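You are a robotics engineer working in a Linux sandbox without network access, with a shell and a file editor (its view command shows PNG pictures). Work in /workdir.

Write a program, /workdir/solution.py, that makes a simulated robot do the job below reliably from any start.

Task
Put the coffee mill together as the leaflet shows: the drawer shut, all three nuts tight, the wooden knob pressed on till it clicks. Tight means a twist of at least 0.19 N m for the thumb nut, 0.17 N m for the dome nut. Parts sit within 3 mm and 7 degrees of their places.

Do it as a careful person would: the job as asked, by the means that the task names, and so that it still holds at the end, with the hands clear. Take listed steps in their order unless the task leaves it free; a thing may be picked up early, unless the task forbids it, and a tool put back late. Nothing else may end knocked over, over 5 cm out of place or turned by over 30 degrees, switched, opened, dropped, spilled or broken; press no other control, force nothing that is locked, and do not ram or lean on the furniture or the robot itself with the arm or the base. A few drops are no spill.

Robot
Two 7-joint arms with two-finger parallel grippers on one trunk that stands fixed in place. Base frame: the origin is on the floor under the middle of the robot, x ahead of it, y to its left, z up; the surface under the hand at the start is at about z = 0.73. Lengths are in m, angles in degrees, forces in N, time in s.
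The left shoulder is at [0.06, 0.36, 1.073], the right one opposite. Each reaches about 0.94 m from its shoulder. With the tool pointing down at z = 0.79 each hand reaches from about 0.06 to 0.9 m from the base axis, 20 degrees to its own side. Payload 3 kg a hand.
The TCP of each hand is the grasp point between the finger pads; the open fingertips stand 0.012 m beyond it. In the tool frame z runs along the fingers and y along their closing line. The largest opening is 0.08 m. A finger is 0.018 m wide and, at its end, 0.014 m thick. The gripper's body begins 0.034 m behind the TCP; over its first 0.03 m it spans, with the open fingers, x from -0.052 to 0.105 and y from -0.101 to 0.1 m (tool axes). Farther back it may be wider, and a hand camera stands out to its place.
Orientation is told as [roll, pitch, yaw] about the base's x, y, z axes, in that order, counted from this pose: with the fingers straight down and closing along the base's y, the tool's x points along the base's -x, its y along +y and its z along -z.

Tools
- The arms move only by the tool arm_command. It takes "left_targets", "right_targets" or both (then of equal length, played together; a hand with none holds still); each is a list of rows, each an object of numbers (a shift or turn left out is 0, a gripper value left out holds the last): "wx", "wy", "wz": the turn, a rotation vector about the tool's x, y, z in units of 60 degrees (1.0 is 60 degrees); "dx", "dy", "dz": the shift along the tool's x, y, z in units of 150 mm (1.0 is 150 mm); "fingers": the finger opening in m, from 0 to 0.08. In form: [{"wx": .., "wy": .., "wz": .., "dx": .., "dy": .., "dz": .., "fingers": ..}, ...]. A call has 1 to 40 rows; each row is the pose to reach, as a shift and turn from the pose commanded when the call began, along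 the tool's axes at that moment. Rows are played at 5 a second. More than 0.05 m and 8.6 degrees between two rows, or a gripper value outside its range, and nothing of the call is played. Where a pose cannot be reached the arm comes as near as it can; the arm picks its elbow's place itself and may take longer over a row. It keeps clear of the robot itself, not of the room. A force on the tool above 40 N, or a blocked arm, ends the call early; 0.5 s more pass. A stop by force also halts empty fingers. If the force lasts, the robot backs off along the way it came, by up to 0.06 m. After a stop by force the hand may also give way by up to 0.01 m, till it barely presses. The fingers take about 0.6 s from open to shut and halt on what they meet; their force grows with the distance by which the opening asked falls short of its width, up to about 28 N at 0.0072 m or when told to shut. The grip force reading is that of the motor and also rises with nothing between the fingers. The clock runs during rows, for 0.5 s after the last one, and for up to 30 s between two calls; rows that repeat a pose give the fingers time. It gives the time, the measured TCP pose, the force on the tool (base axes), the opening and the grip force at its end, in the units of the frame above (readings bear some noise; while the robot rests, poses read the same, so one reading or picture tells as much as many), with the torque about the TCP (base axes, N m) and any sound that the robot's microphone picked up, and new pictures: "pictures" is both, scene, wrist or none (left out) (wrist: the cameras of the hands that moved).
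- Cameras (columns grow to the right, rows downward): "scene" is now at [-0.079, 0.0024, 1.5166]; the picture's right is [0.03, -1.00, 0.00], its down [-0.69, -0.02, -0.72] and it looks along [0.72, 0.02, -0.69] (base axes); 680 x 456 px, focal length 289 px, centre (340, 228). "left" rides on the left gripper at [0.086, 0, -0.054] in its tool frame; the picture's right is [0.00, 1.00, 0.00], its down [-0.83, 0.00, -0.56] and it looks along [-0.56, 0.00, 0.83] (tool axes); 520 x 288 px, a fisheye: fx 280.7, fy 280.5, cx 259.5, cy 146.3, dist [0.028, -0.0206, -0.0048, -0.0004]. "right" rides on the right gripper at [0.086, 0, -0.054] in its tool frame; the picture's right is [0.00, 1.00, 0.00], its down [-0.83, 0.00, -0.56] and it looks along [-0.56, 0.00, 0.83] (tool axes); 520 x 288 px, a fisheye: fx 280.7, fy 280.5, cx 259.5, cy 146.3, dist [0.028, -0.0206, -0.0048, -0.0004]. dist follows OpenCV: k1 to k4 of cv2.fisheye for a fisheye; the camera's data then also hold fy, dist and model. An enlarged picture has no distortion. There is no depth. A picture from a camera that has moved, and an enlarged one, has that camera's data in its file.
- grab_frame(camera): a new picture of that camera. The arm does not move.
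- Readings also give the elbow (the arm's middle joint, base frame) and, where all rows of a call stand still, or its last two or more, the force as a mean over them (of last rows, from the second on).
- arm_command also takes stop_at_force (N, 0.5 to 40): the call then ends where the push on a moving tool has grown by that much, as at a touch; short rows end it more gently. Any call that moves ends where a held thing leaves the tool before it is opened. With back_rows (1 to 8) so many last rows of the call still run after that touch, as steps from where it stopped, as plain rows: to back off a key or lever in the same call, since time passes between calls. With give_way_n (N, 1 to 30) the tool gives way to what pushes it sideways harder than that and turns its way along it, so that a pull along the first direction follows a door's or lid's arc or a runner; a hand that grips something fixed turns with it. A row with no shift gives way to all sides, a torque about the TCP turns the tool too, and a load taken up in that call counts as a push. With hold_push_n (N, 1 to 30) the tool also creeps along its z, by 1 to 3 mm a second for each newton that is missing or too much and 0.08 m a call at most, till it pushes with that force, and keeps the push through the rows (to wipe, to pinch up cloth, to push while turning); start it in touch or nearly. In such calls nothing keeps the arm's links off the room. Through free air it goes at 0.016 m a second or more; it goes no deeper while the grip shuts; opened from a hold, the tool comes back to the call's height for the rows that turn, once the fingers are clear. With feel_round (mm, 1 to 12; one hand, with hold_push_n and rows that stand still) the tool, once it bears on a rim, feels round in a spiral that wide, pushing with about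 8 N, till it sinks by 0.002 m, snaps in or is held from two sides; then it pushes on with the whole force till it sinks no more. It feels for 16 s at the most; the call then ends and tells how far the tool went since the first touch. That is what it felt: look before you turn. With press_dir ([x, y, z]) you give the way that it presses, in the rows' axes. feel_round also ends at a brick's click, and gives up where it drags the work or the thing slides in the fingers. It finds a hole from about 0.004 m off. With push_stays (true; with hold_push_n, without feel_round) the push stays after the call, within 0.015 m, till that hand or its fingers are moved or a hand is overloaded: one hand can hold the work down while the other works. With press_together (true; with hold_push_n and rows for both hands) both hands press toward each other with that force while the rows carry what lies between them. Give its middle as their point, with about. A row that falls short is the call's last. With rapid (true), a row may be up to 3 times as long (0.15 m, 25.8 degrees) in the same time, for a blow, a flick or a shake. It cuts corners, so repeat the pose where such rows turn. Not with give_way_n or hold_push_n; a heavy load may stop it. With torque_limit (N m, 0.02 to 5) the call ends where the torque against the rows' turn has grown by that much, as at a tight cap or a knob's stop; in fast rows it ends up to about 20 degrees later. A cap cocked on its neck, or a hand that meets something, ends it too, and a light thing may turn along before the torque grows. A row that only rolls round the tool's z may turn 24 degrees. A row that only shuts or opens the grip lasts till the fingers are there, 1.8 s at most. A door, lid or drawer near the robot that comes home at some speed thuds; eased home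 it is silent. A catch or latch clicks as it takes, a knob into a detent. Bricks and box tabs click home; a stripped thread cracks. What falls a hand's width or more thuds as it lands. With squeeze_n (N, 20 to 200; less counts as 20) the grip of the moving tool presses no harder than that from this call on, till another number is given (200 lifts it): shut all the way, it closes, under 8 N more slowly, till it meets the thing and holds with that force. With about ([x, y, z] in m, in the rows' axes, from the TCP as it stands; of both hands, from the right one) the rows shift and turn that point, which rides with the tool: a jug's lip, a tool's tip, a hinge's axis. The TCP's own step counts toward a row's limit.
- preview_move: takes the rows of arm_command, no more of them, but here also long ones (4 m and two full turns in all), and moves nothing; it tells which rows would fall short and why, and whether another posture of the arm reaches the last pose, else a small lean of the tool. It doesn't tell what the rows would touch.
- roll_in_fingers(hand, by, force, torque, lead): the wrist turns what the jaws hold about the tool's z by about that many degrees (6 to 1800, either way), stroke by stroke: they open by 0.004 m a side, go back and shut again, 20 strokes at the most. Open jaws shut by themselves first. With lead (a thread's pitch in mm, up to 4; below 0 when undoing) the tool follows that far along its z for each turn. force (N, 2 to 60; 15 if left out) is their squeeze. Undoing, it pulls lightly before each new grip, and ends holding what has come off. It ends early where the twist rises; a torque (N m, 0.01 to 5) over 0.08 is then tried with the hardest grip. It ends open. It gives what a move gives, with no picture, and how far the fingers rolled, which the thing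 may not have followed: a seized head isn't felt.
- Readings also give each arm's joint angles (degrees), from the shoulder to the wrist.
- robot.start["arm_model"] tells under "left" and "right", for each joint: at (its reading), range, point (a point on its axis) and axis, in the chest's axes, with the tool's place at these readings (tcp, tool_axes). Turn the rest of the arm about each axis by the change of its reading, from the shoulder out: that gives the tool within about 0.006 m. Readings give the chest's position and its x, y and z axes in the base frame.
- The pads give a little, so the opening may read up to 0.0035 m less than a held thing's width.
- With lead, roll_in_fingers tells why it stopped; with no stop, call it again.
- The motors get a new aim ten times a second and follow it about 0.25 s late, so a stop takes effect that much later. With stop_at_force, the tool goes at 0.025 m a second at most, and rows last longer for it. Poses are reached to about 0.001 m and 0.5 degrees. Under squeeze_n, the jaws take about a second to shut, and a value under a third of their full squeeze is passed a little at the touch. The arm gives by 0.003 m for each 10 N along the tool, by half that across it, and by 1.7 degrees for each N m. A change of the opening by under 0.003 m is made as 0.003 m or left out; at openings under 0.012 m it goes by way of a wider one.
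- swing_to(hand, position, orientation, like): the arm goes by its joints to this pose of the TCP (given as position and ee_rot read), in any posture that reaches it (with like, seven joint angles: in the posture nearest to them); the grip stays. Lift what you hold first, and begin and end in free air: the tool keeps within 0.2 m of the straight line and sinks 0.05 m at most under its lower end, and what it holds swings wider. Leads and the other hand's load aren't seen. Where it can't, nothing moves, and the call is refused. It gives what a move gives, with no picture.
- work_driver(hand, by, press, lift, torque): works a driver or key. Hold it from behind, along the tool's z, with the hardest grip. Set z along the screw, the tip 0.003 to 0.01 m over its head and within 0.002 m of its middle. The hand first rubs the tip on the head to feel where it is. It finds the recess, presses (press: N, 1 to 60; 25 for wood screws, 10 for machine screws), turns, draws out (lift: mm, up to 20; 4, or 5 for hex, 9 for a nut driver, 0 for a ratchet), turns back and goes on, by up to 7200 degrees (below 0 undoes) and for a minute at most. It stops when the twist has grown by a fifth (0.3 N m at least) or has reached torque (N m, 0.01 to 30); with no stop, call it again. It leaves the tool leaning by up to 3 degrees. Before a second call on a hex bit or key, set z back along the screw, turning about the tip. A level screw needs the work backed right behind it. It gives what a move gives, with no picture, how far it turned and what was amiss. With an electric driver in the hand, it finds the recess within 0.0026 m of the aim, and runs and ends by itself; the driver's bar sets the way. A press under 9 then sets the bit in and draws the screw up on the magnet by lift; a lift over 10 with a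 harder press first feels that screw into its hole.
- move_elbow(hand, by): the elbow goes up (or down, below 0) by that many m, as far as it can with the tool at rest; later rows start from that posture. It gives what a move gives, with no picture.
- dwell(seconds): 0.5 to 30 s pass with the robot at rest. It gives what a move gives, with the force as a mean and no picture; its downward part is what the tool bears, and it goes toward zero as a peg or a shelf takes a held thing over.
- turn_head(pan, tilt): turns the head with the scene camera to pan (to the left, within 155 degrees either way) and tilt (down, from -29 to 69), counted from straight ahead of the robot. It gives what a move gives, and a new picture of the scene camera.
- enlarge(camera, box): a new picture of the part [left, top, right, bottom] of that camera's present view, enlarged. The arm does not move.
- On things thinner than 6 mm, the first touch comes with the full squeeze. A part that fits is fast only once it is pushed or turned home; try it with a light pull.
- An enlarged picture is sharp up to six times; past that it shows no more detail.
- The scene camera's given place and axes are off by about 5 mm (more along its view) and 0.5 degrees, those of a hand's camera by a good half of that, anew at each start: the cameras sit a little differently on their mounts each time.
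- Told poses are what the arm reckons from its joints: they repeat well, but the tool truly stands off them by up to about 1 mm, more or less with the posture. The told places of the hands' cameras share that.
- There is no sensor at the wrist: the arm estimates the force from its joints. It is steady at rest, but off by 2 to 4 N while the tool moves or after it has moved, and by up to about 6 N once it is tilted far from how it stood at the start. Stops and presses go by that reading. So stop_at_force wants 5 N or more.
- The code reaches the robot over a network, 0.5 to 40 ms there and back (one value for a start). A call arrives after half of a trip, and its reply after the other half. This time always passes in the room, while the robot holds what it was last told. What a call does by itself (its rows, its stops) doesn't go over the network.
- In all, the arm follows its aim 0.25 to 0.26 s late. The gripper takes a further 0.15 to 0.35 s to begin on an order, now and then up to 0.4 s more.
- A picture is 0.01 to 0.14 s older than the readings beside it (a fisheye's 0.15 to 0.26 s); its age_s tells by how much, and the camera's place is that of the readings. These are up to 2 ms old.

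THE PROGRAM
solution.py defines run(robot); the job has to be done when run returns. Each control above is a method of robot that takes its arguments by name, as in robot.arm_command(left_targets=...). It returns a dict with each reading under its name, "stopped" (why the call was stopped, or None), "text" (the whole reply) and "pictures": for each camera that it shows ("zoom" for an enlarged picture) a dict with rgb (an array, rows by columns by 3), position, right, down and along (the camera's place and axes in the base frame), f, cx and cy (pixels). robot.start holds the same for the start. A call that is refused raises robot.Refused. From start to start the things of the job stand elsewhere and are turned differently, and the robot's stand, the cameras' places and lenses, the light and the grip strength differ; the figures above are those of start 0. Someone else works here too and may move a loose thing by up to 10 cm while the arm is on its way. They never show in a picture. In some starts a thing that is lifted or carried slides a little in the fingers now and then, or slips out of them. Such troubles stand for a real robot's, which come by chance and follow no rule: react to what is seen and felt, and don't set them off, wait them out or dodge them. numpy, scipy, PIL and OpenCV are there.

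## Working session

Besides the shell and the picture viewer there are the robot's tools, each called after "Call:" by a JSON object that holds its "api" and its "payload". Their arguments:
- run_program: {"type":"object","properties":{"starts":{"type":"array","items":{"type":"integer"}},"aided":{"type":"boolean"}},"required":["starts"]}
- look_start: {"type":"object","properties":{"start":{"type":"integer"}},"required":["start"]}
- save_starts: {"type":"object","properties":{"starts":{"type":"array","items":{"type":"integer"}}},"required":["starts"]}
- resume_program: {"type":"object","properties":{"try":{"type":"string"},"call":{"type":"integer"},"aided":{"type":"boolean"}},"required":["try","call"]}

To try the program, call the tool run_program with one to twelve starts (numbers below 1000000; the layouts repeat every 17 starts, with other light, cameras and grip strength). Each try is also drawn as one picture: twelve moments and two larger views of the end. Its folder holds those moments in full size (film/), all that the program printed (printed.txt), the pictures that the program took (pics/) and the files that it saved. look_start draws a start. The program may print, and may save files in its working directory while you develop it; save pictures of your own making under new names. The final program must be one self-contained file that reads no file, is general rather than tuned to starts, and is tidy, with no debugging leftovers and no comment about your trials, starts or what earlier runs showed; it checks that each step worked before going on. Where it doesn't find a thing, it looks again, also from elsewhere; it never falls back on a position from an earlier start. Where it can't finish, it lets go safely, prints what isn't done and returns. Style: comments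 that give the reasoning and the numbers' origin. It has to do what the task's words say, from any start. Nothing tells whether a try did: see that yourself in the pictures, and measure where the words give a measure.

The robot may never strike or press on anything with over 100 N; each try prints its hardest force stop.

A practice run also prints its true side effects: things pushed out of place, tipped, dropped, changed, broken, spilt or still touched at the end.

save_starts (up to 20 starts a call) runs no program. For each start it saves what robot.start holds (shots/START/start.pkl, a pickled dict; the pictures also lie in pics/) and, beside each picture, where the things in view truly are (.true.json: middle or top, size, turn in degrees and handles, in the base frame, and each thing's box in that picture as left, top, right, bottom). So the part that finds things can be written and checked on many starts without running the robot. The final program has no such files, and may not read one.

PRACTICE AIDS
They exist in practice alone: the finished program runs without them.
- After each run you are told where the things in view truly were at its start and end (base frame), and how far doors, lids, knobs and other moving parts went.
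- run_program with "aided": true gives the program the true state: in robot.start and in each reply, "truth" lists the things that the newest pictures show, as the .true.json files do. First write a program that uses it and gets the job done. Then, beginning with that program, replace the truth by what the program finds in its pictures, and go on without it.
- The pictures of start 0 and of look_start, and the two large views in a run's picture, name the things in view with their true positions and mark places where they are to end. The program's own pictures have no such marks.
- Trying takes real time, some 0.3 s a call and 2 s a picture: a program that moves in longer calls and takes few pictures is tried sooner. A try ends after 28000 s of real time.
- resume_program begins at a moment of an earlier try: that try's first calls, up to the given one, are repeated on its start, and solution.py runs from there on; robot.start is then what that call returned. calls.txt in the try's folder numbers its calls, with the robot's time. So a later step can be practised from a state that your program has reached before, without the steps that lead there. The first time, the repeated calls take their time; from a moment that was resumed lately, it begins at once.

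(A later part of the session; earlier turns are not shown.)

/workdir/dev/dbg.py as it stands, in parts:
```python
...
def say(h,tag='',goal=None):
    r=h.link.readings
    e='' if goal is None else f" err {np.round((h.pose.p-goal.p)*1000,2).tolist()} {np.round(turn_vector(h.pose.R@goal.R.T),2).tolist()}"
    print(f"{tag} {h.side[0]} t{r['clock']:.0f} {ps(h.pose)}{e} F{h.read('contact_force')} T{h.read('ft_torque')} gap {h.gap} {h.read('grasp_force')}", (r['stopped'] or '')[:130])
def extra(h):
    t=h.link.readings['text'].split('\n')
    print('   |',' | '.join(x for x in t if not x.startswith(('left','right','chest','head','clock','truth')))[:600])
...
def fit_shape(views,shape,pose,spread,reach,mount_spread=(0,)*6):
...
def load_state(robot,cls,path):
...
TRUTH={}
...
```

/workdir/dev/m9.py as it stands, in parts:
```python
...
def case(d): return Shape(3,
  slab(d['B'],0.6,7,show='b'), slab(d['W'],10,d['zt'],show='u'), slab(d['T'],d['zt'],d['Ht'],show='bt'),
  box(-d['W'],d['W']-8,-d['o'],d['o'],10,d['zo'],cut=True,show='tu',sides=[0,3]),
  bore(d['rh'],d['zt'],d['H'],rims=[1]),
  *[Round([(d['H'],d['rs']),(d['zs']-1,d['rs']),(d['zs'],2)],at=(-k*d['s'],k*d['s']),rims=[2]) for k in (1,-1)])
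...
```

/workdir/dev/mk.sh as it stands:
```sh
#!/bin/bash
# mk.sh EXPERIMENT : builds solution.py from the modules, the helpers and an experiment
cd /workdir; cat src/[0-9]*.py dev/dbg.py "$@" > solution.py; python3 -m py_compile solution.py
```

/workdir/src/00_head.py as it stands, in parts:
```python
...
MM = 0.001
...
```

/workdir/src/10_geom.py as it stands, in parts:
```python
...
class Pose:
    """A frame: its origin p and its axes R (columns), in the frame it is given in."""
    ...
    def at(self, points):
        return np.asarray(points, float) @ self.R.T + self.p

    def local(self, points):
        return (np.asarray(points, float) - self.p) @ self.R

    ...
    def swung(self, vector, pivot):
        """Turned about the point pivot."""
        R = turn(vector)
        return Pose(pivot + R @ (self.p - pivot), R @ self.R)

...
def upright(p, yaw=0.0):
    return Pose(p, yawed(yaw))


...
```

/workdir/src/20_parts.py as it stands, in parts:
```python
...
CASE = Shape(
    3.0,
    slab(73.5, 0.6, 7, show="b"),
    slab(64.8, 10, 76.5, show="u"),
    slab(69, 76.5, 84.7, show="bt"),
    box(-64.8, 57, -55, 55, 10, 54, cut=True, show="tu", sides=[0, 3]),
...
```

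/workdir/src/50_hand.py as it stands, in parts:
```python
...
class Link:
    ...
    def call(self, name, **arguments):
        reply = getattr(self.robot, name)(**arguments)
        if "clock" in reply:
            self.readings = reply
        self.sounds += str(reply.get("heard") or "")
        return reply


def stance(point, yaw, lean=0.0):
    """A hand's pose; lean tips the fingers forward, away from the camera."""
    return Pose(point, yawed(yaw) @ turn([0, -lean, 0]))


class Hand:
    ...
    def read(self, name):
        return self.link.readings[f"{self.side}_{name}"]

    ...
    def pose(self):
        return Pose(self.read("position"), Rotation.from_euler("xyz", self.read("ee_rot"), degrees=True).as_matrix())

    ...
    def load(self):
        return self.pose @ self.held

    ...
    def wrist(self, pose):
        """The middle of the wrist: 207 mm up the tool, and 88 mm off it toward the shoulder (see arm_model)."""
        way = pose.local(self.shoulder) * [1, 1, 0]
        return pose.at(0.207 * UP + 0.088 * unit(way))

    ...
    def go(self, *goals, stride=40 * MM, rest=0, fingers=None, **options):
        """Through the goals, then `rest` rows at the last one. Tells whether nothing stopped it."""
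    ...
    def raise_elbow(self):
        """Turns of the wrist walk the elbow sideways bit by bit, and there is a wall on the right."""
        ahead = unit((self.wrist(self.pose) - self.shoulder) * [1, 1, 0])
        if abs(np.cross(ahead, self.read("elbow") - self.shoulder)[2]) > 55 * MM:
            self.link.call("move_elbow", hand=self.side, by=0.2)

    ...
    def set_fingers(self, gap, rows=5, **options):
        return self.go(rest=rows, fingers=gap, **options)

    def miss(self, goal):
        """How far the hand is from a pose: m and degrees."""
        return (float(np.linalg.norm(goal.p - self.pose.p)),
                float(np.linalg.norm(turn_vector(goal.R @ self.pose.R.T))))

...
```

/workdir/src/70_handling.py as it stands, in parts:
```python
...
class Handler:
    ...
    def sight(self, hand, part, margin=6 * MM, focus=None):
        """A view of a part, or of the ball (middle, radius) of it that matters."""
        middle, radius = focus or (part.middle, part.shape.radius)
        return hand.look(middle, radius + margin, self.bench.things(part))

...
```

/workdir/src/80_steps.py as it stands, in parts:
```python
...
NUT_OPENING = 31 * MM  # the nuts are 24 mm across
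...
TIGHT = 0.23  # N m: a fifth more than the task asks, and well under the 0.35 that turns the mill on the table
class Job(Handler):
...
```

```bash
cd /workdir; sed -n '/^#7 /,/^#8 /p' runs/033_start12/printed.txt | grep -v 'fit.*case' | grep -v '^  roll 80.0 None' | cut -c1-170 | head -40; for r in 033_start0 033_start1 033_start3 030_start15 030_start0 030_start1 030_start12; do echo $r; sed -n '/^#7 /,/^#9 /p' runs/$r/printed.txt | grep -E '^#|fit.*thumb|roll' | sed -e 's/.*thumb (\([^ ]*\) .*sup/\1/; s/the twist.*/T/; s/ None//' | awk -F, '{ if (NF>=3) printf "%s ", $3; else printf "%s; ", $0 } END {print ""}' | sed 's/  roll /r/g' | cut -c1-900; done; tail -3 runs/033_start12/calls.txt
```

```text
#7 tightening the near thumb nut
  take thumb nut left t423 (693.87,279.56,753.00 r[0.0, 0.0, -22.23])
  fit[49] thumb (694.09,279.65,729.82 r[0.0, 0.0, 0.0]) d[0.22, 0.09, -0.18] sup[0.94, 0.9]
  fit[50] thumb (694.09,279.65,729.82 r[0.0, 0.0, 0.0]) d[0.22, 0.09, -0.18] sup[0.93, 0.89]
  fit[51] thumb (693.47,279.76,730.58 r[0.0, 0.0, 0.0]) d[-0.62, 0.11, 0.76] sup[0.94]
  taken gap 0.0236 44.9
  load[53] thumb nut (0.26,0.00,-22.78 r[-0.11, -0.28, 22.4]) seen d [0.09, -0.22, 0.49] [-0.8, -0.24, 0.0] [0.92, 0.9, 0.93] across 0.62  gap 0.0236
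  STOP l t454 (601.40,99.40,852.20 r[0.0, 0.3, -0.3]) F[1.5, 0.1, -1.4] T[-0.08, 0.02, 0.05] gap 0.0236 45.3 stopped in row 3 (left hand): the force on the tool changed b
  lowered thumb nut: 0.14 above, F [1.2, 0.3, 1.9]
  fit[56] thumb (601.36,99.03,826.18 r[0.0, 0.0, 0.0]) d[-0.31, 0.25, 0.29] sup[0.84]
  fit[57] thumb (601.32,99.04,824.90 r[0.0, 0.0, 0.0]) d[-0.35, 0.26, 0.51] sup[0.87]
  fit[58] thumb (601.57,98.29,823.99 r[0.0, 0.0, 0.0]) d[-0.1, -0.49, 0.1] sup[0.88]
  fit[59] thumb (601.50,98.51,822.95 r[0.0, 0.0, 0.0]) d[-0.16, -0.26, 0.06] sup[0.89]
  fit[60] thumb (601.41,98.81,821.80 r[0.0, 0.0, 0.0]) d[-0.25, 0.03, 0.42] sup[0.85]
  fit[61] thumb (601.41,98.49,821.30 r[0.0, 0.0, 0.0]) d[-0.26, -0.29, 0.42] sup[0.89]
the thumb nut does not come tight; trying again
  RECOVER t775 call 379
  fit[83] thumb (601.28,99.11,819.95 r[0.0, 0.0, 0.0]) d[-0.23, 0.15, -0.15] sup[0.84]
  roll 16.0 the twist at the wrist rose to the torque asked for
  fit[99] thumb (601.10,99.60,820.39 r[0.0, 0.0, -0.51]) d[-0.71, -0.12, 0.64] sup[0.87]
   T thumb nut [0.703, 0.359, 0.741] yaw -39.0 tilt 0 [0.73, 0.752]
   T thumb nut [0.602, 0.099, 0.831] yaw 5.0 tilt 0 [0.82, 0.842]
   T mill case [0.65, 0.048, 0.78] yaw -1.0 tilt 0 [0.73, 0.831]
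== state 7 call 453 t 996.5 cpu 62
#8 tightening the far thumb nut
033_start0
#7 tightening the near thumb nut; 729.87[0.92 729.87[0.92 730.99[0.97] 826.08[0.88] 825.15[0.83] 823.91[0.87] 823.12[0.86] 822.33[0.83] 820.88[0.82] r80.0; r80.0; r80.0; r80.0; r80.0; r18.0 T; 820.60[0.9] #8 tightening the far thumb nut; 730.09[0.92 730.08[0.92 730.67[0.97] 826.35[0.74] 825.90[0.83] 825.01[0.86] 823.67[0.88] 822.93[0.81] 821.74[0.74] 821.37[0.76] r80.0; r80.0; r80.0; r60.0 T; 821.18[0.98] #9 fitting the brass bush; 
033_start1
#7 tightening the near thumb nut; 729.89[0.89 729.91[0.88 730.90[0.95] 826.20[0.83] 824.80[0.88] 823.93[0.9] 822.88[0.85] 822.12[0.82] 821.09[0.78] r80.0; r80.0; r80.0; r80.0; r80.0; r42.0 T; 820.21[0.92] #8 tightening the far thumb nut; 730.05[0.92 730.05[0.92 730.70[0.97] 826.40[0.78] 825.26[0.78] 824.24[0.77] 823.40[0.77] 822.52[0.76] 821.19[0.8] r80.0; r80.0; r80.0; r80.0; r80.0; r80.0; r16.0 T; 820.64[0.88] #9 fitting the brass bush; 
033_start3
#7 tightening the near thumb nut; 730.33[0.96 730.33[0.97 731.17[0.95] 826.23[0.8] 825.35[0.87] 823.97[0.83] 822.95[0.88] 821.72[0.81] r80.0; r80.0; r80.0; r80.0; r80.0; r80.0; r80.0; r80.0; r80.0; r31.0 T; 820.76[0.95] #8 tightening the far thumb nut; 729.96[0.01 729.99[0.0 728.21[0.49 727.34[0.6 728.04[0.63] 729.95[0.05 730.04[0.01 729.67[0.48 726.10[0.39 729.85[0.48 726.16[0.45 
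030_start15
#7 tightening the near thumb nut; 730.15[0.91 730.16[0.92 730.72[0.97] 826.45[0.79] 825.32[0.92] 824.31[0.88] 823.12[0.87] 822.23[0.83] 821.17[0.84] 820.29[0.9] r80.0; 820.09[0.82] r80.0; 820.39[0.83] r1.0 T; 820.43[0.94] #8 tightening the far thumb nut; 730.20[0.9 730.21[0.89 730.67[0.95] 826.21[0.8] 824.86[0.75] 824.01[0.77] 823.03[0.78] 821.83[0.76] 820.90[0.78] 820.16[0.76] r80.0; 819.91[0.73] r11.0 T; 820.19[0.88] #9 fitting the brass bush; 
030_start0
#7 tightening the near thumb nut; 729.98[0.9 729.98[0.9 730.46[0.97] 826.10[0.79] 825.15[0.83] 824.14[0.83] 823.22[0.78] 822.17[0.81] 821.17[0.81] 820.31[0.78] r80.0; 820.44[0.85] 820.24[0.85] r80.0; 819.97[0.8] r30.0 T; 820.56[0.97] #8 tightening the far thumb nut; 730.17[0.9 730.17[0.9 730.72[0.96] 826.21[0.82] 825.69[0.81] 824.75[0.82] 824.04[0.85] 822.68[0.87] 821.65[0.89] 820.87[0.84] 818.62[0.5] r80.0; 822.53[0.49] r36.0 T; 820.38[0.8] 820.36[0.79] 820.49[0.83] 820.31[0.79] 820.10[0.75] 820.53[0.81] 820.21[0.84] 820.35[0.84] 820.51[0.74] 820.38[0.73] 820.53[0.76] 820.20[0.78] 820.37[0.82] 820.56[0.76] 820.44[0.74] 820.54[0.75] 820.41[0.73] 820.54[0.72] 820.58[0.8] 820.58[0.8] 820.56[0.76] 820.39[0.81] 820.66[0.78] 820.50[0.79] 820.33[0.78] 820.31[0.76] 820.28[0.82] 820.34[0.78] 820.36[0.77] 820.46[0.81] 820.56[0.82] 820.32[0.8] r17.0 T; 820.25[0.9] #9 fitting the brass bush; 
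030_start1
#7 tightening the near thumb nut; 730.07[0.88 730.08[0.89 730.66[0.97] 825.63[0.87] 824.58[0.89] 823.69[0.87] 822.56[0.86] 821.89[0.88] 820.89[0.78] r80.0; 820.55[0.87] r80.0; 820.23[0.9] r80.0; 820.21[0.87] r80.0; 819.85[0.89] r58.0 T; 820.06[0.94] #8 tightening the far thumb nut; 729.89[0.93 729.89[0.93 730.38[0.96] 826.44[0.8] 825.87[0.77] 824.68[0.83] 823.89[0.79] 822.88[0.81] 822.14[0.85] 820.88[0.83] 821.02[0.86] 820.88[0.86] 821.24[0.84] 829.25[0.58] 829.39[0.3]  lambda: self.fit_thumb_nut(bench.thumb_nuts[1]  in fit_thumb_nut 
030_start12

834 1623.4 s enlarge
835 1623.5 s enlarge
836 1623.5 s enlarge
```

```bash
cd /workdir; grep -n roll runs/033_start12/calls.txt | head -40 | awk '{printf "%s %s; ", $1,$2}'; echo; sed -n '268,290p' runs/033_start12/calls.txt; ls runs/033_start12 | head -20; grep -n "state 6" runs/033_start12/printed.txt; grep -n "state 11" runs/033_start12/printed.txt; sed -n '700,722p' runs/033_start12/calls.txt
```

```text
308:308 551.8; 312:312 561.8; 316:316 571.8; 320:320 582.3; 324:324 592.9; 328:328 603.1; 332:332 613.3; 336:336 625.6; 340:340 637.4; 344:344 649.9; 348:348 662.2; 352:352 674.2; 356:356 686.6; 360:360 708.0; 364:364 727.8; 368:368 748.9; 372:372 760.6; 376:376 772.3; 395:395 811.6; 399:399 823.3; 403:403 835.4; 407:407 856.4; 411:411 868.4; 415:415 881.3; 419:419 895.0; 423:423 907.0; 427:427 918.7; 431:431 930.0; 435:435 942.3; 439:439 953.5; 443:443 973.9; 447:447 991.1; 520:520 1158.5; 524:524 1171.5; 528:528 1189.8; 
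268 452.4 s arm_command
269 453.3 s arm_command
270 454.4 s arm_command
271 455.2 s arm_command
272 457.0 s arm_command
273 458.9 s arm_command
274 459.6 s arm_command
275 464.7 s arm_command
276 464.7 s enlarge
277 467.4 s arm_command
278 467.4 s enlarge
279 469.5 s arm_command
280 471.6 s arm_command
281 471.6 s enlarge
282 472.9 s arm_command
283 473.6 s arm_command
284 485.5 s arm_command
285 487.0 s arm_command
286 487.0 s enlarge
287 488.0 s arm_command
288 488.7 s arm_command
289 501.2 s arm_command
290 502.8 s arm_command
calls.txt
film
film.png
pics
printed.txt
solution.py
state_0.pkl
state_1.pkl
state_10.pkl
state_11.pkl
state_2.pkl
state_3.pkl
state_4.pkl
state_5.pkl
state_6.pkl
state_7.pkl
state_8.pkl
state_9.pkl
v001_plan.jpg
v002_plan.jpg
89:== state 6 call 245 t 411.9 cpu 53
288:== state 11 call 695 t 1419.7 cpu 78
700 1426.8 s enlarge
701 1433.0 s arm_command
702 1433.0 s enlarge
703 1435.8 s arm_command
704 1435.8 s enlarge
705 1437.4 s arm_command
706 1438.3 s arm_command
707 1439.2 s arm_command
708 1440.1 s arm_command
709 1441.0 s arm_command
710 1441.9 s arm_command
711 1444.0 s arm_command
712 1444.9 s arm_command
713 1445.8 s arm_command
714 1448.7 s arm_command
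715 1448.7 s enlarge
716 1450.7 s arm_command
717 1452.5 s arm_command
718 1454.0 s arm_command
719 1455.9 s arm_command
720 1456.6 s arm_command
721 1460.1 s arm_command
722 1460.1 s enlarge
```

```bash
cd /workdir; cp -r src /tmp/src_bak4; cat > dev/x17.py <<'E'
def run(robot):
    KEEP[0]=0; VERB[0]=0
    J=load_state(robot,Job,'/workdir/runs/033_start12/state_6.pkl')
    h=J.left; h.aim=h.pose; start=h.pose; yaw=start.yaw
    say(h,'start')
    def nut():
        J.link.call('enlarge',camera='left',box=[200,100,320,220])
        return [(t['yaw'],t['foot_top_z'],t['tilt']) for t in J.link.readings['truth'] if t['name']=='thumb nut' and t['centre'][2]>0.8] if 0 else [(t['yaw'],t['foot_top_z'][0],t['centre'][:2]) for t in TRUTH['thumb nut'] if t['centre'][2]>0.8]
    print(nut())
    for k in range(12):
        t=J.link.readings['clock']
        r=J.link.call('roll_in_fingers',hand='left',by=80,force=15,torque=TIGHT)
        h.aim=h.pose; say(h,f'r{k} {r["clock"]-t:.1f}s'); extra(h); print('   after roll',nut())
        if r['stopped']: break
        h.go(stance(start.p,h.aim.yaw),fingers=NUT_OPENING,rest=1); g=h.gap
        h.go(stance(h.aim.p,yaw),rest=1); print('   after return',g,h.gap,nut())
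E
dev/mk.sh dev/x17.py
```

```text
(no output)
```

Call:
{"api": "resume_program", "payload": {"try": "033_start12", "call": 307, "aided": true}}

```text
start 12: the program ran to its end; ended at 685 s after 61 calls; force stops 0; side effects: none; picture: runs/034_start12/film.png
truly, at the start (base frame, m): mill case middle [0.773, -0.026, 0.78], turned -87.0 degrees; mill drawer middle [0.636, 0.144, 0.753], turned -77.0 degrees; ring burr middle [0.584, -0.113, 0.742], turned -103.0 degrees; cone burr middle [0.623, -0.258, 0.787], turned -102.0 degrees; copper hopper middle [0.808, 0.236, 0.753], turned -80.0 degrees; brass bush middle [0.821, -0.134, 0.736], turned -98.0 degrees; setting ring middle [0.635, -0.183, 0.734], turned -89.0 degrees; steel collar middle [0.7, -0.311, 0.735], turned -73.0 degrees; crank middle [0.88, -0.117, 0.743], turned -90.0 degrees; thumb nut middle [0.703, 0.359, 0.741], turned -129.0 degrees; thumb nut middle [0.694, 0.279, 0.741], turned -88.0 degrees; dome nut middle [0.806, -0.259, 0.741], turned -113.0 degrees; wooden knob middle [0.796, -0.191, 0.75], turned -88.0 degrees
truly, at the end (base frame, m): mill case middle [0.651, 0.048, 0.78], turned -91.0 degrees; mill drawer middle [0.63, 0.048, 0.763], turned -90.0 degrees; ring burr middle [0.65, 0.048, 0.811], turned -99.0 degrees; cone burr middle [0.65, 0.048, 0.85], turned -98.0 degrees; copper hopper middle [0.65, 0.048, 0.838], turned 134.0 degrees; brass bush middle [0.821, -0.134, 0.736], turned -98.0 degrees; setting ring middle [0.635, -0.183, 0.734], turned -89.0 degrees; steel collar middle [0.7, -0.311, 0.735], turned -73.0 degrees; crank middle [0.88, -0.117, 0.743], turned -90.0 degrees; thumb nut middle [0.703, 0.359, 0.741], turned -129.0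 degrees; thumb nut middle [0.601, 0.099, 0.831], turned -74.0 degrees; dome nut middle [0.806, -0.259, 0.741], turned -113.0 degrees; wooden knob middle [0.796, -0.191, 0.75], turned -88.0 degrees; black plug middle [0.778, 0.486, 0.736], turned -90.0 degrees
, 0.099])]
  roll 80.0 None
r3 7.5s l t583 (601.00,98.40,844.70 r[0.0, 0.0, -80.0]) F[1.0, 0.2, -1.3] T[-0.12, 0.18, 0.15] gap 0.0376 0.1 
   | fingers rolled: 80.0 | strokes: 2
   after roll [(146.0, 0.821, [0.601, 0.099])]
   after return 0.0308 0.0308 [(146.0, 0.821, [0.601, 0.099])]
  roll 80.0 None
r4 7.5s l t593 (601.10,98.30,844.50 r[0.1, -0.1, -80.0]) F[1.3, -0.1, -0.3] T[-0.1, 0.22, 0.12] gap 0.0376 0.1 
   | fingers rolled: 80.0 | strokes: 2
   after roll [(66.0, 0.82, [0.601, 0.099])]
   after return 0.0308 0.0308 [(66.0, 0.82, [0.601, 0.099])]
  roll 80.0 None
r5 7.4s l t603 (601.00,98.20,844.50 r[0.1, 0.2, -80.0]) F[2.5, -0.1, -1.3] T[-0.21, 0.38, 0.26] gap 0.0376 0.2 
   | fingers rolled: 80.0 | strokes: 2
   after roll [(-14.0, 0.82, [0.601, 0.099])]
   after return 0.0308 0.0308 [(-14.0, 0.82, [0.601, 0.099])]
  roll 80.0 None
r6 7.4s l t613 (601.20,98.30,845.60 r[-0.2, -0.1, -79.8]) F[1.2, -0.9, -1.0] T[-0.13, 0.33, -0.09] gap 0.0376 0.0 
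   | fingers rolled: 80.0 | strokes: 2
   after roll [(-70.0, 0.82, [0.601, 0.099])]
   after return 0.0308 0.0308 [(-70.0, 0.82, [0.601, 0.099])]
  roll 80.0 None
r7 9.3s l t625 (601.10,97.90,845.30 r[0.0, 0.0, -80.0]) F[2.0, 1.4, -0.3] T[-0.17, 0.2, -0.06] gap 0.0376 0.2 
   | fingers rolled: 80.0 | strokes: 2
   after roll [(-72.0, 0.82, [0.601, 0.099])]
   after return 0.0308 0.0308 [(-72.0, 0.82, [0.601, 0.099])]
  roll 80.0 None
r8 18.5s l t646 (601.80,98.10,844.20 r[-0.0, -0.2, -48.8]) F[1.3, -0.7, -0.3] T[0.12, 0.17, 0.12] gap 0.0376 0.0 
   | fingers rolled: 80.0 | strokes: 2
   after roll [(-73.0, 0.82, [0.601, 0.099])]
   after return 0.0308 0.0308 [(-73.0, 0.82, [0.601, 0.099])]
  roll 80.0 None
r9 9.4s l t658 (601.10,97.90,846.20 r[0.1, 0.1, -80.2]) F[1.4, -0.6, -0.8] T[-0.11, 0.37, 0.06] gap 0.0376 0.0 
   | fingers rolled: 80.0 | strokes: 2
   after roll [(-73.0, 0.82, [0.601, 0.098])]
   after return 0.0308 0.0308 [(-73.0, 0.82, [0.601, 0.098])]
  roll 80.0 None
r10 9.2s l t670 (601.20,97.90,844.40 r[0.1, 0.1, -79.7]) F[0.9, -0.4, -0.3] T[-0.21, 0.27, -0.01] gap 0.0376 0.0 
   | fingers rolled: 80.0 | strokes: 2
   after roll [(-74.0, 0.82, [0.601, 0.098])]
   after return 0.0308 0.0308 [(-74.0, 0.82, [0.601, 0.098])]
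  roll 80.0 None
r11 9.2s l t682 (601.00,98.60,845.00 r[-0.2, 0.0, -80.1]) F[0.3, -0.6, -0.5] T[0.03, 0.17, 0.1] gap 0.0376 0.0 
   | fingers rolled: 80.0 | strokes: 2
   after roll [(-74.0, 0.82, [0.601, 0.099])]
   after return 0.0308 0.0308 [(-74.0, 0.82, [0.601, 0.099])]
```

```bash
cd /workdir; sed -n '340,346p' runs/034_start12/calls.txt; cat > dev/x17.py <<'E'
def run(robot):
    KEEP[0]=0; VERB[0]=0
    J=load_state(robot,Job,'/workdir/runs/033_start12/state_6.pkl')
    h=J.left; h.aim=h.pose; start=h.pose; yaw=start.yaw
    def nut():
        J.link.call('enlarge',camera='left',box=[100,20,420,270])
        return [(t['yaw'],t['foot_top_z'][0]) for t in TRUTH['thumb nut'] if t['centre'][2]>0.8]+[TRUTH['mill case'][0]['yaw']]
    def rd(tag):
        print(tag,f"yaw {h.pose.yaw:.1f} Tz {h.read('ft_torque')[2]} F {h.read('contact_force')} gap {h.gap} {h.read('grasp_force')}",nut())
    rd('start')
    base=h.aim
    for a in (2,4,6,10,14):
        h.go(base@upright([0,0,0],-a),rest=3); rd(f'free {a}')
    h.go(base,rest=2)
    for sq in (20,200):
        h.set_fingers(0.0,8,squeeze_n=sq); rd(f'shut {sq}')
        for a in (2,4,6,8,11,14,18,24,30):
            h.go(base@upright([0,0,0],-a),rest=3); rd(f'  {a}')
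        h.set_fingers(0.034,5); rd('open')
        h.go(base,rest=2)
E
dev/mk.sh dev/x17.py
```

```text
340 613.1 s enlarge
341 614.5 s arm_command
342 616.0 s arm_command
343 616.0 s enlarge
344 625.3 s roll_in_fingers
345 625.3 s enlarge
346 626.4 s arm_command
```

Call:
{"api": "resume_program", "payload": {"try": "034_start12", "call": 343, "aided": true}}

```text
start 12: the program ran to its end; ended at 659 s after 58 calls; force stops 0; side effects: none; picture: runs/035_start12/film.png
truly, at the start (base frame, m): mill case middle [0.773, -0.026, 0.78], turned -87.0 degrees; mill drawer middle [0.636, 0.144, 0.753], turned -77.0 degrees; ring burr middle [0.584, -0.113, 0.742], turned -103.0 degrees; cone burr middle [0.623, -0.258, 0.787], turned -102.0 degrees; copper hopper middle [0.808, 0.236, 0.753], turned -80.0 degrees; brass bush middle [0.821, -0.134, 0.736], turned -98.0 degrees; setting ring middle [0.635, -0.183, 0.734], turned -89.0 degrees; steel collar middle [0.7, -0.311, 0.735], turned -73.0 degrees; crank middle [0.88, -0.117, 0.743], turned -90.0 degrees; thumb nut middle [0.703, 0.359, 0.741], turned -129.0 degrees; thumb nut middle [0.694, 0.279, 0.741], turned -88.0 degrees; dome nut middle [0.806, -0.259, 0.741], turned -113.0 degrees; wooden knob middle [0.796, -0.191, 0.75], turned -88.0 degrees
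truly, at the end (base frame, m): mill case middle [0.651, 0.048, 0.78], turned -90.0 degrees; mill drawer middle [0.63, 0.048, 0.763], turned -90.0 degrees; cone burr middle [0.65, 0.048, 0.85], turned -98.0 degrees; copper hopper middle [0.65, 0.048, 0.838], turned 134.0 degrees; brass bush middle [0.821, -0.134, 0.736], turned -98.0 degrees; setting ring middle [0.635, -0.183, 0.734], turned -89.0 degrees; steel collar middle [0.7, -0.311, 0.735], turned -73.0 degrees; crank middle [0.88, -0.117, 0.743], turned -90.0 degrees; thumb nut middle [0.703, 0.359, 0.741], turned -129.0 degrees; thumb nut middle [0.601, 0.099, 0.831], turned -81.0 degrees; dome nut middle [0.806, -0.259, 0.741], turned -113.0 degrees; wooden knob middle [0.796, -0.191, 0.75], turned -88.0 degrees; black plug middle [0.778, 0.486, 0.736], turned -90.0 degrees
start yaw 0.0 Tz 0.04 F [1.4, -0.2, -0.8] gap 0.0308 0.0 [(-70.0, 0.82), -90.0]
free 2 yaw -2.1 Tz 0.13 F [1.7, 0.1, -0.9] gap 0.0308 0.1 [(-70.0, 0.82), -90.0]
free 4 yaw -3.9 Tz 0.1 F [1.3, -0.1, -0.5] gap 0.0308 0.0 [(-70.0, 0.82), -90.0]
free 6 yaw -6.2 Tz -0.02 F [1.9, -0.5, -0.2] gap 0.0308 0.1 [(-70.0, 0.82), -90.0]
free 10 yaw -10.0 Tz 0.06 F [0.7, -0.6, 0.4] gap 0.0308 0.1 [(-70.0, 0.82), -90.0]
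free 14 yaw -14.1 Tz 0.29 F [1.0, -0.3, 0.0] gap 0.0308 0.0 [(-70.0, 0.82), -90.0]
shut 20 yaw -0.1 Tz -0.05 F [1.8, 0.8, -0.8] gap 0.0239 17.0 [(-70.0, 0.82), -90.0]
  2 yaw -2.0 Tz 0.09 F [1.8, 0.6, -0.7] gap 0.0236 17.1 [(-70.0, 0.82), -90.0]
  4 yaw -4.0 Tz -0.01 F [1.5, 0.8, -1.1] gap 0.0239 18.1 [(-70.0, 0.82), -90.0]
  6 yaw -5.9 Tz 0.01 F [1.8, -0.2, -1.2] gap 0.0239 17.4 [(-70.0, 0.82), -90.0]
  8 yaw -7.9 Tz 0.11 F [1.5, -1.1, -1.5] gap 0.0239 17.9 [(-70.0, 0.82), -90.0]
  11 yaw -10.9 Tz 0.23 F [2.0, -0.5, -0.7] gap 0.0239 17.4 [(-70.0, 0.82), -90.0]
  14 yaw -13.8 Tz 0.21 F [2.1, -0.3, -0.8] gap 0.0236 17.0 [(-71.0, 0.82), -90.0]
  18 yaw -18.1 Tz 0.06 F [2.1, -1.1, -1.2] gap 0.0239 17.7 [(-71.0, 0.82), -90.0]
  24 yaw -24.0 Tz 0.33 F [1.3, 0.6, -0.3] gap 0.0239 17.1 [(-71.0, 0.82), -90.0]
  30 yaw -30.0 Tz 0.26 F [1.8, -0.5, 2.5] gap 0.0239 17.2 [(-71.0, 0.82), -90.0]
open yaw -30.0 Tz 0.11 F [2.3, 0.2, 0.2] gap 0.0338 0.1 [(-71.0, 0.82), -90.0]
shut 200 yaw -0.1 Tz 0.08 F [3.1, -1.9, -0.2] gap 0.0232 45.0 [(-71.0, 0.82), -90.0]
  2 yaw -1.9 Tz 0.36 F [1.6, -0.5, 0.2] gap 0.0232 45.2 [(-73.0, 0.82), -90.0]
  4 yaw -3.8 Tz 0.25 F [2.2, -1.6, 0.7] gap 0.0232 45.1 [(-73.0, 0.82), -90.0]
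  6 yaw -5.9 Tz 0.35 F [2.1, -1.5, 0.1] gap 0.0236 45.1 [(-73.0, 0.82), -90.0]
  8 yaw -7.8 Tz 0.46 F [1.4, -1.2, 0.5] gap 0.0236 45.3 [(-73.0, 0.82), -90.0]
  11 yaw -10.9 Tz 0.43 F [2.1, -0.8, -0.3] gap 0.0236 45.4 [(-74.0, 0.82), -90.0]
  14 yaw -13.8 Tz 0.41 F [1.6, -0.5, -0.6] gap 0.0236 44.9 [(-75.0, 0.82), -90.0]
  18 yaw -18.0 Tz 0.51 F [1.7, -1.6, 0.0] gap 0.0236 45.2 [(-78.0, 0.82), -90.0]
  24 yaw -23.7 Tz 0.27 F [1.6, -0.3, -0.7] gap 0.0232 45.6 [(-81.0, 0.82), -90.0]
  30 yaw -29.9 Tz 0.17 F [1.2, -0.6, 0.3] gap 0.0232 45.2 [(-81.0, 0.82), -90.0]
open yaw -29.9 Tz 0.04 F [1.4, -0.3, 0.2] gap 0.0342 0.1 [(-81.0, 0.82), -90.0]
```

```bash
cd /workdir; cat > dev/x17.py <<'E'
def run(robot):
    KEEP[0]=0; VERB[0]=0
    J=load_state(robot,Job,'/workdir/runs/033_start12/state_6.pkl')
    h=J.left; h.aim=h.pose
    def nut():
        J.link.call('enlarge',camera='left',box=[100,20,420,270])
        return [t['yaw'] for t in TRUTH['thumb nut'] if t['centre'][2]>0.8][0],TRUTH['mill case'][0]['yaw']
    base=stance([*h.pose.p[:2],0.820+0.017],0)
    h.go(base,stride=3*MM,rest=3,fingers=0.034); say(h,'deep')
    print([t for t in J.link.readings.get('truth',[])][:1]); nut(); print(TRUTH['thumb nut'])
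    A=(2,4,6,8,10,12,14,16,18,20)
    def sweep(tag,A):
        out=[]
        for a in A:
            h.go(base@upright([0,0,0],-a),rest=2); tz=h.read('ft_torque')[2]; out.append((a,tz,*nut()))
        print(tag,h.gap,h.read('grasp_force'),' '.join(f'{a}:{t}/{n:.0f}/{m:.0f}' for a,t,n,m in out),'mean',np.mean([o[1] for o in out]).round(3))
    def back():
        h.set_fingers(0.034,5); h.go(base,rest=2)
    sweep('free',A); back(); sweep('free',A); back()
    for sq in (20,30,200):
        h.set_fingers(0.0,8,squeeze_n=sq); sweep(f'sq{sq}',A); back()
    h.set_fingers(0.0,8); sweep('fast',(10,20,30,45)); back()
E
dev/mk.sh dev/x17.py
```

```text
(no output)
```

Call:
{"api": "resume_program", "payload": {"try": "034_start12", "call": 343, "aided": true}}

```text
start 12: the program ran to its end; ended at 706 s after 126 calls; force stops 0; side effects: mill hopper is still touched; picture: runs/036_start12/film.png
truly, at the start (base frame, m): mill case middle [0.773, -0.026, 0.78], turned -87.0 degrees; mill drawer middle [0.636, 0.144, 0.753], turned -77.0 degrees; ring burr middle [0.584, -0.113, 0.742], turned -103.0 degrees; cone burr middle [0.623, -0.258, 0.787], turned -102.0 degrees; copper hopper middle [0.808, 0.236, 0.753], turned -80.0 degrees; brass bush middle [0.821, -0.134, 0.736], turned -98.0 degrees; setting ring middle [0.635, -0.183, 0.734], turned -89.0 degrees; steel collar middle [0.7, -0.311, 0.735], turned -73.0 degrees; crank middle [0.88, -0.117, 0.743], turned -90.0 degrees; thumb nut middle [0.703, 0.359, 0.741], turned -129.0 degrees; thumb nut middle [0.694, 0.279, 0.741], turned -88.0 degrees; dome nut middle [0.806, -0.259, 0.741], turned -113.0 degrees; wooden knob middle [0.796, -0.191, 0.75], turned -88.0 degrees
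truly, at the end (base frame, m): mill case middle [0.637, 0.031, 0.78], turned -115.0 degrees; mill drawer middle [0.617, 0.039, 0.763], turned -115.0 degrees; cone burr middle [0.636, 0.031, 0.85], turned -122.0 degrees; copper hopper middle [0.636, 0.03, 0.839], turned 110.0 degrees; brass bush middle [0.821, -0.134, 0.736], turned -98.0 degrees; setting ring middle [0.635, -0.183, 0.734], turned -89.0 degrees; steel collar middle [0.7, -0.311, 0.735], turned -73.0 degrees; crank middle [0.88, -0.117, 0.743], turned -90.0 degrees; thumb nut middle [0.703, 0.359, 0.741], turned -129.0 degrees; thumb nut middle [0.612, 0.097, 0.831], turned -109.0 degrees; dome nut middle [0.806, -0.259, 0.741], turned -113.0 degrees; wooden knob middle [0.796, -0.191, 0.75], turned -88.0 degrees; black plug middle [0.778, 0.486, 0.736], turned -90.0 degrees
deep l t618 (601.80,98.60,837.80 r[0.0, 0.0, -0.1]) F[2.4, 0.4, 0.6] T[-0.37, 0.3, 0.03] gap 0.0338 0.2 
[{'name': 'mill case', 'centre': [0.651, 0.048, 0.78], 'size': [0.148, 0.148, 0.101], 'yaw': -90.0, 'tilt': 0, 'foot_top_z': [0.73, 0.831]}]
[{'name': 'thumb nut', 'centre': [0.703, 0.359, 0.741], 'size': [0.025, 0.025, 0.022], 'yaw': -129.0, 'tilt': 0, 'foot_top_z': [0.73, 0.752]}, {'name': 'thumb nut', 'centre': [0.601, 0.099, 0.831], 'size': [0.025, 0.025, 0.022], 'yaw': -70.0, 'tilt': 0, 'foot_top_z': [0.82, 0.842]}]
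free 0.0338 0.1 2:0.01/-70/-90 4:-0.08/-70/-90 6:0.11/-70/-90 8:0.06/-70/-90 10:0.09/-70/-90 12:-0.05/-70/-90 14:-0.01/-70/-90 16:-0.02/-70/-90 18:0.07/-70/-90 20:-0.01/-70/-90 mean 0.017
free 0.0338 0.1 2:0.01/-70/-90 4:-0.01/-70/-90 6:-0.02/-70/-90 8:-0.04/-70/-90 10:-0.02/-70/-90 12:0.11/-70/-90 14:0.19/-70/-90 16:0.18/-70/-90 18:0.18/-70/-90 20:0.07/-70/-90 mean 0.065
sq20 0.0239 17.2 2:0.17/-70/-90 4:0.19/-70/-90 6:0.17/-70/-90 8:0.29/-70/-90 10:0.37/-71/-90 12:0.31/-71/-90 14:0.27/-71/-90 16:0.19/-71/-90 18:0.22/-71/-90 20:0.28/-71/-90 mean 0.246
sq30 0.0236 26.5 2:0.08/-71/-90 4:-0.03/-71/-90 6:0.0/-71/-90 8:-0.03/-72/-90 10:-0.02/-72/-90 12:0.13/-72/-90 14:0.15/-72/-90 16:0.24/-74/-90 18:0.2/-74/-90 20:0.13/-74/-90 mean 0.085
sq200 0.0236 45.6 2:0.31/-76/-90 4:0.36/-77/-90 6:0.45/-78/-90 8:0.35/-78/-90 10:0.34/-79/-90 12:0.33/-79/-90 14:0.3/-79/-90 16:0.37/-79/-90 18:0.44/-79/-90 20:0.31/-80/-91 mean 0.356
fast 0.0236 44.8 10:0.2/-86/-93 20:0.14/-95/-102 30:0.06/-104/-110 45:0.16/-107/-113 mean 0.14
```

```bash
cd /workdir; cat > dev/x17.py <<'E'
def run(robot):
    KEEP[0]=0; VERB[0]=0
    J=load_state(robot,Job,'/workdir/runs/033_start12/state_6.pkl')
    h=J.left; h.aim=h.pose; case=J.bench.case
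    def nut():
        v=J.sight(h,case); f=fit_shape([v],CASE,case.pose,(4,4,0.5,0,0,4),4); case.pose=f.pose
        return f"{[t['yaw'] for t in TRUTH['thumb nut'] if t['centre'][2]>0.8][0]:.0f}/{TRUTH['mill case'][0]['yaw']:.0f}/{f.pose.yaw:.1f}"
    base=stance([*h.pose.p[:2],0.820+0.018],0)
    h.go(base,stride=3*MM,rest=3,fingers=0.034); say(h,'deep'); print(nut())
    def back():
        h.set_fingers(0.034,5); h.go(base,rest=2)
    for sq in (20,26):
        h.set_fingers(0.0,8,squeeze_n=sq); out=[]; a=0
        for step in (4,6,9,13,18,18):
            a+=step; h.go(base@upright([0,0,0],-a),rest=4); out.append(f"{step}:{nut()}")
            if case.pose.yaw<-6: break
        print(sq,h.read('grasp_force'),' '.join(out)); back()
    for sq,pace in ((20,8),(20,13),(20,20)):
        h.set_fingers(0.0,8,squeeze_n=sq)
        h.go(*[base@upright([0,0,0],-pace*k) for k in (1,2,3)],rest=4); print(sq,'pace',pace,nut()); back()
        if case.pose.yaw<-20: break
E
dev/mk.sh dev/x17.py
```

```text
(no output)
```

Call:
{"api": "resume_program", "payload": {"try": "034_start12", "call": 343, "aided": true}}

```text
start 12: the program ran to its end; ended at 676 s after 47 calls; force stops 0; side effects: none; picture: runs/037_start12/film.png
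truly, at the start (base frame, m): mill case middle [0.773, -0.026, 0.78], turned -87.0 degrees; mill drawer middle [0.636, 0.144, 0.753], turned -77.0 degrees; ring burr middle [0.584, -0.113, 0.742], turned -103.0 degrees; cone burr middle [0.623, -0.258, 0.787], turned -102.0 degrees; copper hopper middle [0.808, 0.236, 0.753], turned -80.0 degrees; brass bush middle [0.821, -0.134, 0.736], turned -98.0 degrees; setting ring middle [0.635, -0.183, 0.734], turned -89.0 degrees; steel collar middle [0.7, -0.311, 0.735], turned -73.0 degrees; crank middle [0.88, -0.117, 0.743], turned -90.0 degrees; thumb nut middle [0.703, 0.359, 0.741], turned -129.0 degrees; thumb nut middle [0.694, 0.279, 0.741], turned -88.0 degrees; dome nut middle [0.806, -0.259, 0.741], turned -113.0 degrees; wooden knob middle [0.796, -0.191, 0.75], turned -88.0 degrees
truly, at the end (base frame, m): mill case middle [0.651, 0.048, 0.78], turned -91.0 degrees; mill drawer middle [0.63, 0.048, 0.763], turned -91.0 degrees; cone burr middle [0.65, 0.048, 0.85], turned -98.0 degrees; copper hopper middle [0.65, 0.048, 0.838], turned 134.0 degrees; brass bush middle [0.821, -0.134, 0.736], turned -98.0 degrees; setting ring middle [0.635, -0.183, 0.734], turned -89.0 degrees; steel collar middle [0.7, -0.311, 0.735], turned -73.0 degrees; crank middle [0.88, -0.117, 0.743], turned -90.0 degrees; thumb nut middle [0.703, 0.359, 0.741], turned -129.0 degrees; thumb nut middle [0.601, 0.099, 0.831], turned -76.0 degrees; dome nut middle [0.806, -0.259, 0.741], turned -113.0 degrees; wooden knob middle [0.796, -0.191, 0.75], turned -88.0 degrees; black plug middle [0.778, 0.486, 0.736], turned -90.0 degrees
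deep l t618 (601.80,98.60,838.90 r[0.0, 0.0, -0.1]) F[1.5, 0.1, -0.1] T[-0.36, 0.21, 0.11] gap 0.0338 0.2 
-70/-90/-0.3
20 17.5 4:-70/-90/-0.4 6:-70/-90/-0.4 9:-70/-90/-0.2 13:-71/-90/-0.4 18:-71/-90/-0.5 18:-72/-90/-0.8
26 24.6 4:-72/-90/-0.5 6:-72/-90/-0.5 9:-75/-91/-0.5 13:-75/-91/-0.6 18:-76/-91/-0.8 18:-76/-91/-0.9
20 pace 8 -76/-91/-0.6
20 pace 13 -76/-91/-0.6
20 pace 20 -76/-91/-0.9
```

```bash
cd /workdir; python3 - <<'E'
import pickle
s=pickle.load(open('shots/0/start.pkl','rb'))
for j in s['arm_model']['right']['joints'] if isinstance(s['arm_model']['right'],dict) and 'joints' in s['arm_model']['right'] else [s['arm_model']['right']]: print(j)
print({k:v for k,v in s['arm_model']['right'].items() if k!='joints'})
E
cat > dev/x18.py <<'E'
def fk(robot,h):
    m=robot.start['arm_model'][h.side]; q=h.read('joint angles'); T=Pose(); pts=[]
    for j,a in zip(m['joints'],q):
        pts.append(T.at(j['point']))
        T=T@Pose().swung(np.array(j['axis'])*(a-j['at']),np.array(j['point']))
    return np.array(pts)+[0,0,1.073]
def run(robot):
    J=Job(robot); h=J.right
    for x,y,yaw,lean in ((.88,-.169,154,-46),(.77,-.133,154,-46),(.77,-.133,190,-46),(.88,-.169,190,-46),(.85,-.25,190,-35),(.7,-.25,190,-35),(.7,-.25,130,-35),(.7,-.25,130,-20),(.7,-.25,30,0),(.8,-.2,20,15),(.7,-.2,60,15),(.65,-.05,90,60)):
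        g=stance([x,y,0.87],yaw,lean)
        ok=h.go(g,rest=2); h.raise_elbow()
        P=fk(robot,h)
        print((x,y,yaw,lean),ok,np.round(h.miss(g),3),h.read('joint angles'),'wrist',np.round(h.pose.local(P[5])*1000),'model',np.round(h.pose.local(h.wrist(h.pose))*1000),'elbow',h.read('elbow'))
E
dev/mk.sh dev/x18.py
```

```text
{'at': [7.23, -7.9, 5.9, 123.49, 0.89, 64.36, 12.69], 'range': [[-164.0, 164.0], [-99.0, 99.0], [-164.0, 164.0], [6.0, 174.0], [-164.0, 164.0], [-33.0, 179.0], [-209.0, 119.0]], 'point': [[0.06, -0.36, 0.0], [0.06, -0.36, 0.0], [0.0169, -0.3655, 0.313], [0.0965, -0.3468, 0.3243], [0.4688, -0.2617, 0.2326], [0.4688, -0.2617, 0.2326], [0.5547, -0.2424, 0.1256]], 'axis': [[0.0, 0.0, 1.0], [-0.1258, 0.9921, 0.0], [-0.1364, -0.0173, 0.9905], [-0.2262, 0.974, -0.0141], [0.8796, 0.198, -0.4325], [-0.2196, 0.9756, -0.0001], [0.0004, 0.0, -1.0]], 'slides': [False, False, False, False, False, False, False], 'tcp': [0.5547, -0.2424, 0.0256], 'tool_axes': [[-1.0, 0.0001, -0.0004], [0.0001, 1.0, 0.0], [0.0004, 0.0, -1.0]]}
{'at': [7.23, -7.9, 5.9, 123.49, 0.89, 64.36, 12.69], 'range': [[-164.0, 164.0], [-99.0, 99.0], [-164.0, 164.0], [6.0, 174.0], [-164.0, 164.0], [-33.0, 179.0], [-209.0, 119.0]], 'point': [[0.06, -0.36, 0.0], [0.06, -0.36, 0.0], [0.0169, -0.3655, 0.313], [0.0965, -0.3468, 0.3243], [0.4688, -0.2617, 0.2326], [0.4688, -0.2617, 0.2326], [0.5547, -0.2424, 0.1256]], 'axis': [[0.0, 0.0, 1.0], [-0.1258, 0.9921, 0.0], [-0.1364, -0.0173, 0.9905], [-0.2262, 0.974, -0.0141], [0.8796, 0.198, -0.4325], [-0.2196, 0.9756, -0.0001], [0.0004, 0.0, -1.0]], 'slides': [False, False, False, False, False, False, False], 'tcp': [0.5547, -0.2424, 0.0256], 'tool_axes': [[-1.0, 0.0001, -0.0004], [0.0001, 1.0, 0.0], [0.0004, 0.0, -1.0]]}
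```

```bash
cd /workdir; python3 - <<'E'
s=open('dev/x18.py').read()
s=s.replace("""    for j,a in zip(m['joints'],q):
        pts.append(T.at(j['point']))
        T=T@Pose().swung(np.array(j['axis'])*(a-j['at']),np.array(j['point']))""","""    for p,ax,at,a in zip(m['point'],m['axis'],m['at'],q):
        pts.append(T.at(p))
        T=T@Pose().swung(np.array(ax)*(a-at),np.array(p))""")
open('dev/x18.py','w').write(s)
E
dev/mk.sh dev/x18.py
```

```text
(no output)
```

Call:
{"api": "run_program", "payload": {"starts": [12], "aided": true}}

```text
start 12: the program ran to its end; ended at 33 s after 16 calls; force stops 0; side effects: none; picture: runs/038_start12/film.png
truly, at the start (base frame, m): mill case middle [0.773, -0.026, 0.78], turned -87.0 degrees; mill drawer middle [0.636, 0.144, 0.753], turned -77.0 degrees; ring burr middle [0.584, -0.113, 0.742], turned -103.0 degrees; cone burr middle [0.623, -0.258, 0.787], turned -102.0 degrees; copper hopper middle [0.808, 0.236, 0.753], turned -80.0 degrees; brass bush middle [0.821, -0.134, 0.736], turned -98.0 degrees; setting ring middle [0.635, -0.183, 0.734], turned -89.0 degrees; steel collar middle [0.7, -0.311, 0.735], turned -73.0 degrees; crank middle [0.88, -0.117, 0.743], turned -90.0 degrees; thumb nut middle [0.703, 0.359, 0.741], turned -129.0 degrees; thumb nut middle [0.694, 0.279, 0.741], turned -88.0 degrees; dome nut middle [0.806, -0.259, 0.741], turned -113.0 degrees; wooden knob middle [0.796, -0.191, 0.75], turned -88.0 degrees
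truly, at the end (base frame, m): mill case middle [0.773, -0.026, 0.78], turned -87.0 degrees; mill drawer middle [0.636, 0.144, 0.753], turned -77.0 degrees; ring burr middle [0.584, -0.113, 0.742], turned -103.0 degrees; cone burr middle [0.623, -0.258, 0.787], turned -102.0 degrees; copper hopper middle [0.808, 0.236, 0.753], turned -80.0 degrees; setting ring middle [0.635, -0.183, 0.734], turned -89.0 degrees; steel collar middle [0.7, -0.311, 0.735], turned -73.0 degrees; thumb nut middle [0.703, 0.359, 0.741], turned -129.0 degrees; thumb nut middle [0.694, 0.279, 0.741], turned -88.0 degrees; dome nut middle [0.806, -0.259, 0.741], turned -113.0 degrees; wooden knob middle [0.796, -0.191, 0.75], turned -88.0 degrees; leaflet middle [1.06, -0.089, 0.863], turned -77.0 degrees
(0.88, -0.169, 154, -46) True [0.001 0.224] [15.7, 57.8, -0.7, 68.2, -62.3, 31.9, -90.0] wrist [  0.  88. 207.] model [ 44.  76. 207.] elbow [0.3601, -0.2771, 1.1722]
(0.77, -0.133, 154, -46) True [0.001 0.224] [25.1, 41.5, -5.9, 95.1, -73.4, 29.8, -70.1] wrist [-30.  83. 206.] model [ 36.  81. 207.] elbow [0.309, -0.253, 1.2559]
(0.77, -0.133, 190, -46) True [0.001 0.316] [17.4, 44.3, -7.3, 89.2, -109.9, -2.1, -65.2] wrist [-36.  80. 207.] model [ 85.  23. 207.] elbow [0.3301, -0.2871, 1.2422]
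  elbow right [0.37, -0.35, 1.17] -> [0.37, -0.33, 1.17] 1.1s
(0.88, -0.169, 190, -46) True [0.001 0.232] [4.7, 58.2, 5.4, 74.8, -52.0, 1.9, -133.2] wrist [ 61.  65. 207.] model [ 88.   9. 207.] elbow [0.3698, -0.3259, 1.17]
  elbow right [0.36, -0.4, 1.21] -> [0.35, -0.38, 1.21] 1.0s
(0.85, -0.25, 190, -35) True [0.001 0.1  ] [-7.3, 50.2, 15.3, 88.2, -34.2, 9.6, -158.9] wrist [ 82.  32. 207.] model [ 88.  -5. 207.] elbow [0.354, -0.3761, 1.214]
(0.7, -0.25, 190, -35) True [0.001 0.1  ] [10.6, 30.4, -8.2, 122.7, -42.7, -10.6, -140.7] wrist [ 68.  56. 207.] model [ 88.  -1. 207.] elbow [0.2881, -0.329, 1.3041]
  elbow right [0.25, -0.2, 1.29] -> [0.26, -0.24, 1.3] 1.1s
(0.7, -0.25, 130, -35) True [0.001 0.141] [39.2, 32.6, -27.5, 113.7, -40.0, 28.0, -78.4] wrist [-17.  86. 207.] model [ 23.  85. 207.] elbow [0.2639, -0.2432, 1.2999]
(0.7, -0.25, 130, -20) True [0.    0.224] [24.8, 30.3, -13.7, 111.7, -21.7, 31.3, -98.7] wrist [ 13.  87. 207.] model [ 34.  81. 207.] elbow [0.2757, -0.2821, 1.306]
(0.7, -0.25, 30, 0) True [0.  0.1] [26.6, 33.3, -18.4, 104.3, 14.1, 44.6, -29.1] wrist [-77.  43. 207.] model [-83.  30. 207.] elbow [0.2847, -0.276, 1.2941]
(0.8, -0.2, 20, 15) True [0.001 0.141] [24.4, 45.0, -14.9, 87.8, 21.0, 34.6, -20.9] wrist [-82.  31. 208.] model [-87.  14. 207.] elbow [0.324, -0.2642, 1.2398]
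(0.7, -0.2, 60, 15) True [0.001 0.1  ] [14.5, 30.5, -1.6, 109.8, 22.9, 31.3, -65.7] wrist [-36.  80. 207.] model [-56.  68. 207.] elbow [0.2851, -0.3041, 1.3031]
  elbow right [0.33, -0.37, 1.26] -> [0.31, -0.3, 1.28] 1.3s
(0.65, -0.05, 90, 60) True [0.001 0.2  ] [10.3, 36.1, 7.8, 106.6, 79.6, 53.1, -135.0] wrist [ 62.  62. 207.] model [  3.  88. 207.] elbow [0.3058, -0.3041, 1.2798]
```

```bash
cd /workdir; ls runs/038_start12/film; python3 -c "
from PIL import Image
im=Image.open('runs/038_start12/film.png'); print(im.size)"
```

```text
00_0s.png
01_5s.png
02_5s.png
03_11s.png
04_16s.png
05_16s.png
06_21s.png
07_21s.png
08_27s.png
09_33s.png
10_33s.png
11_33s.png
(1280, 1000)
```

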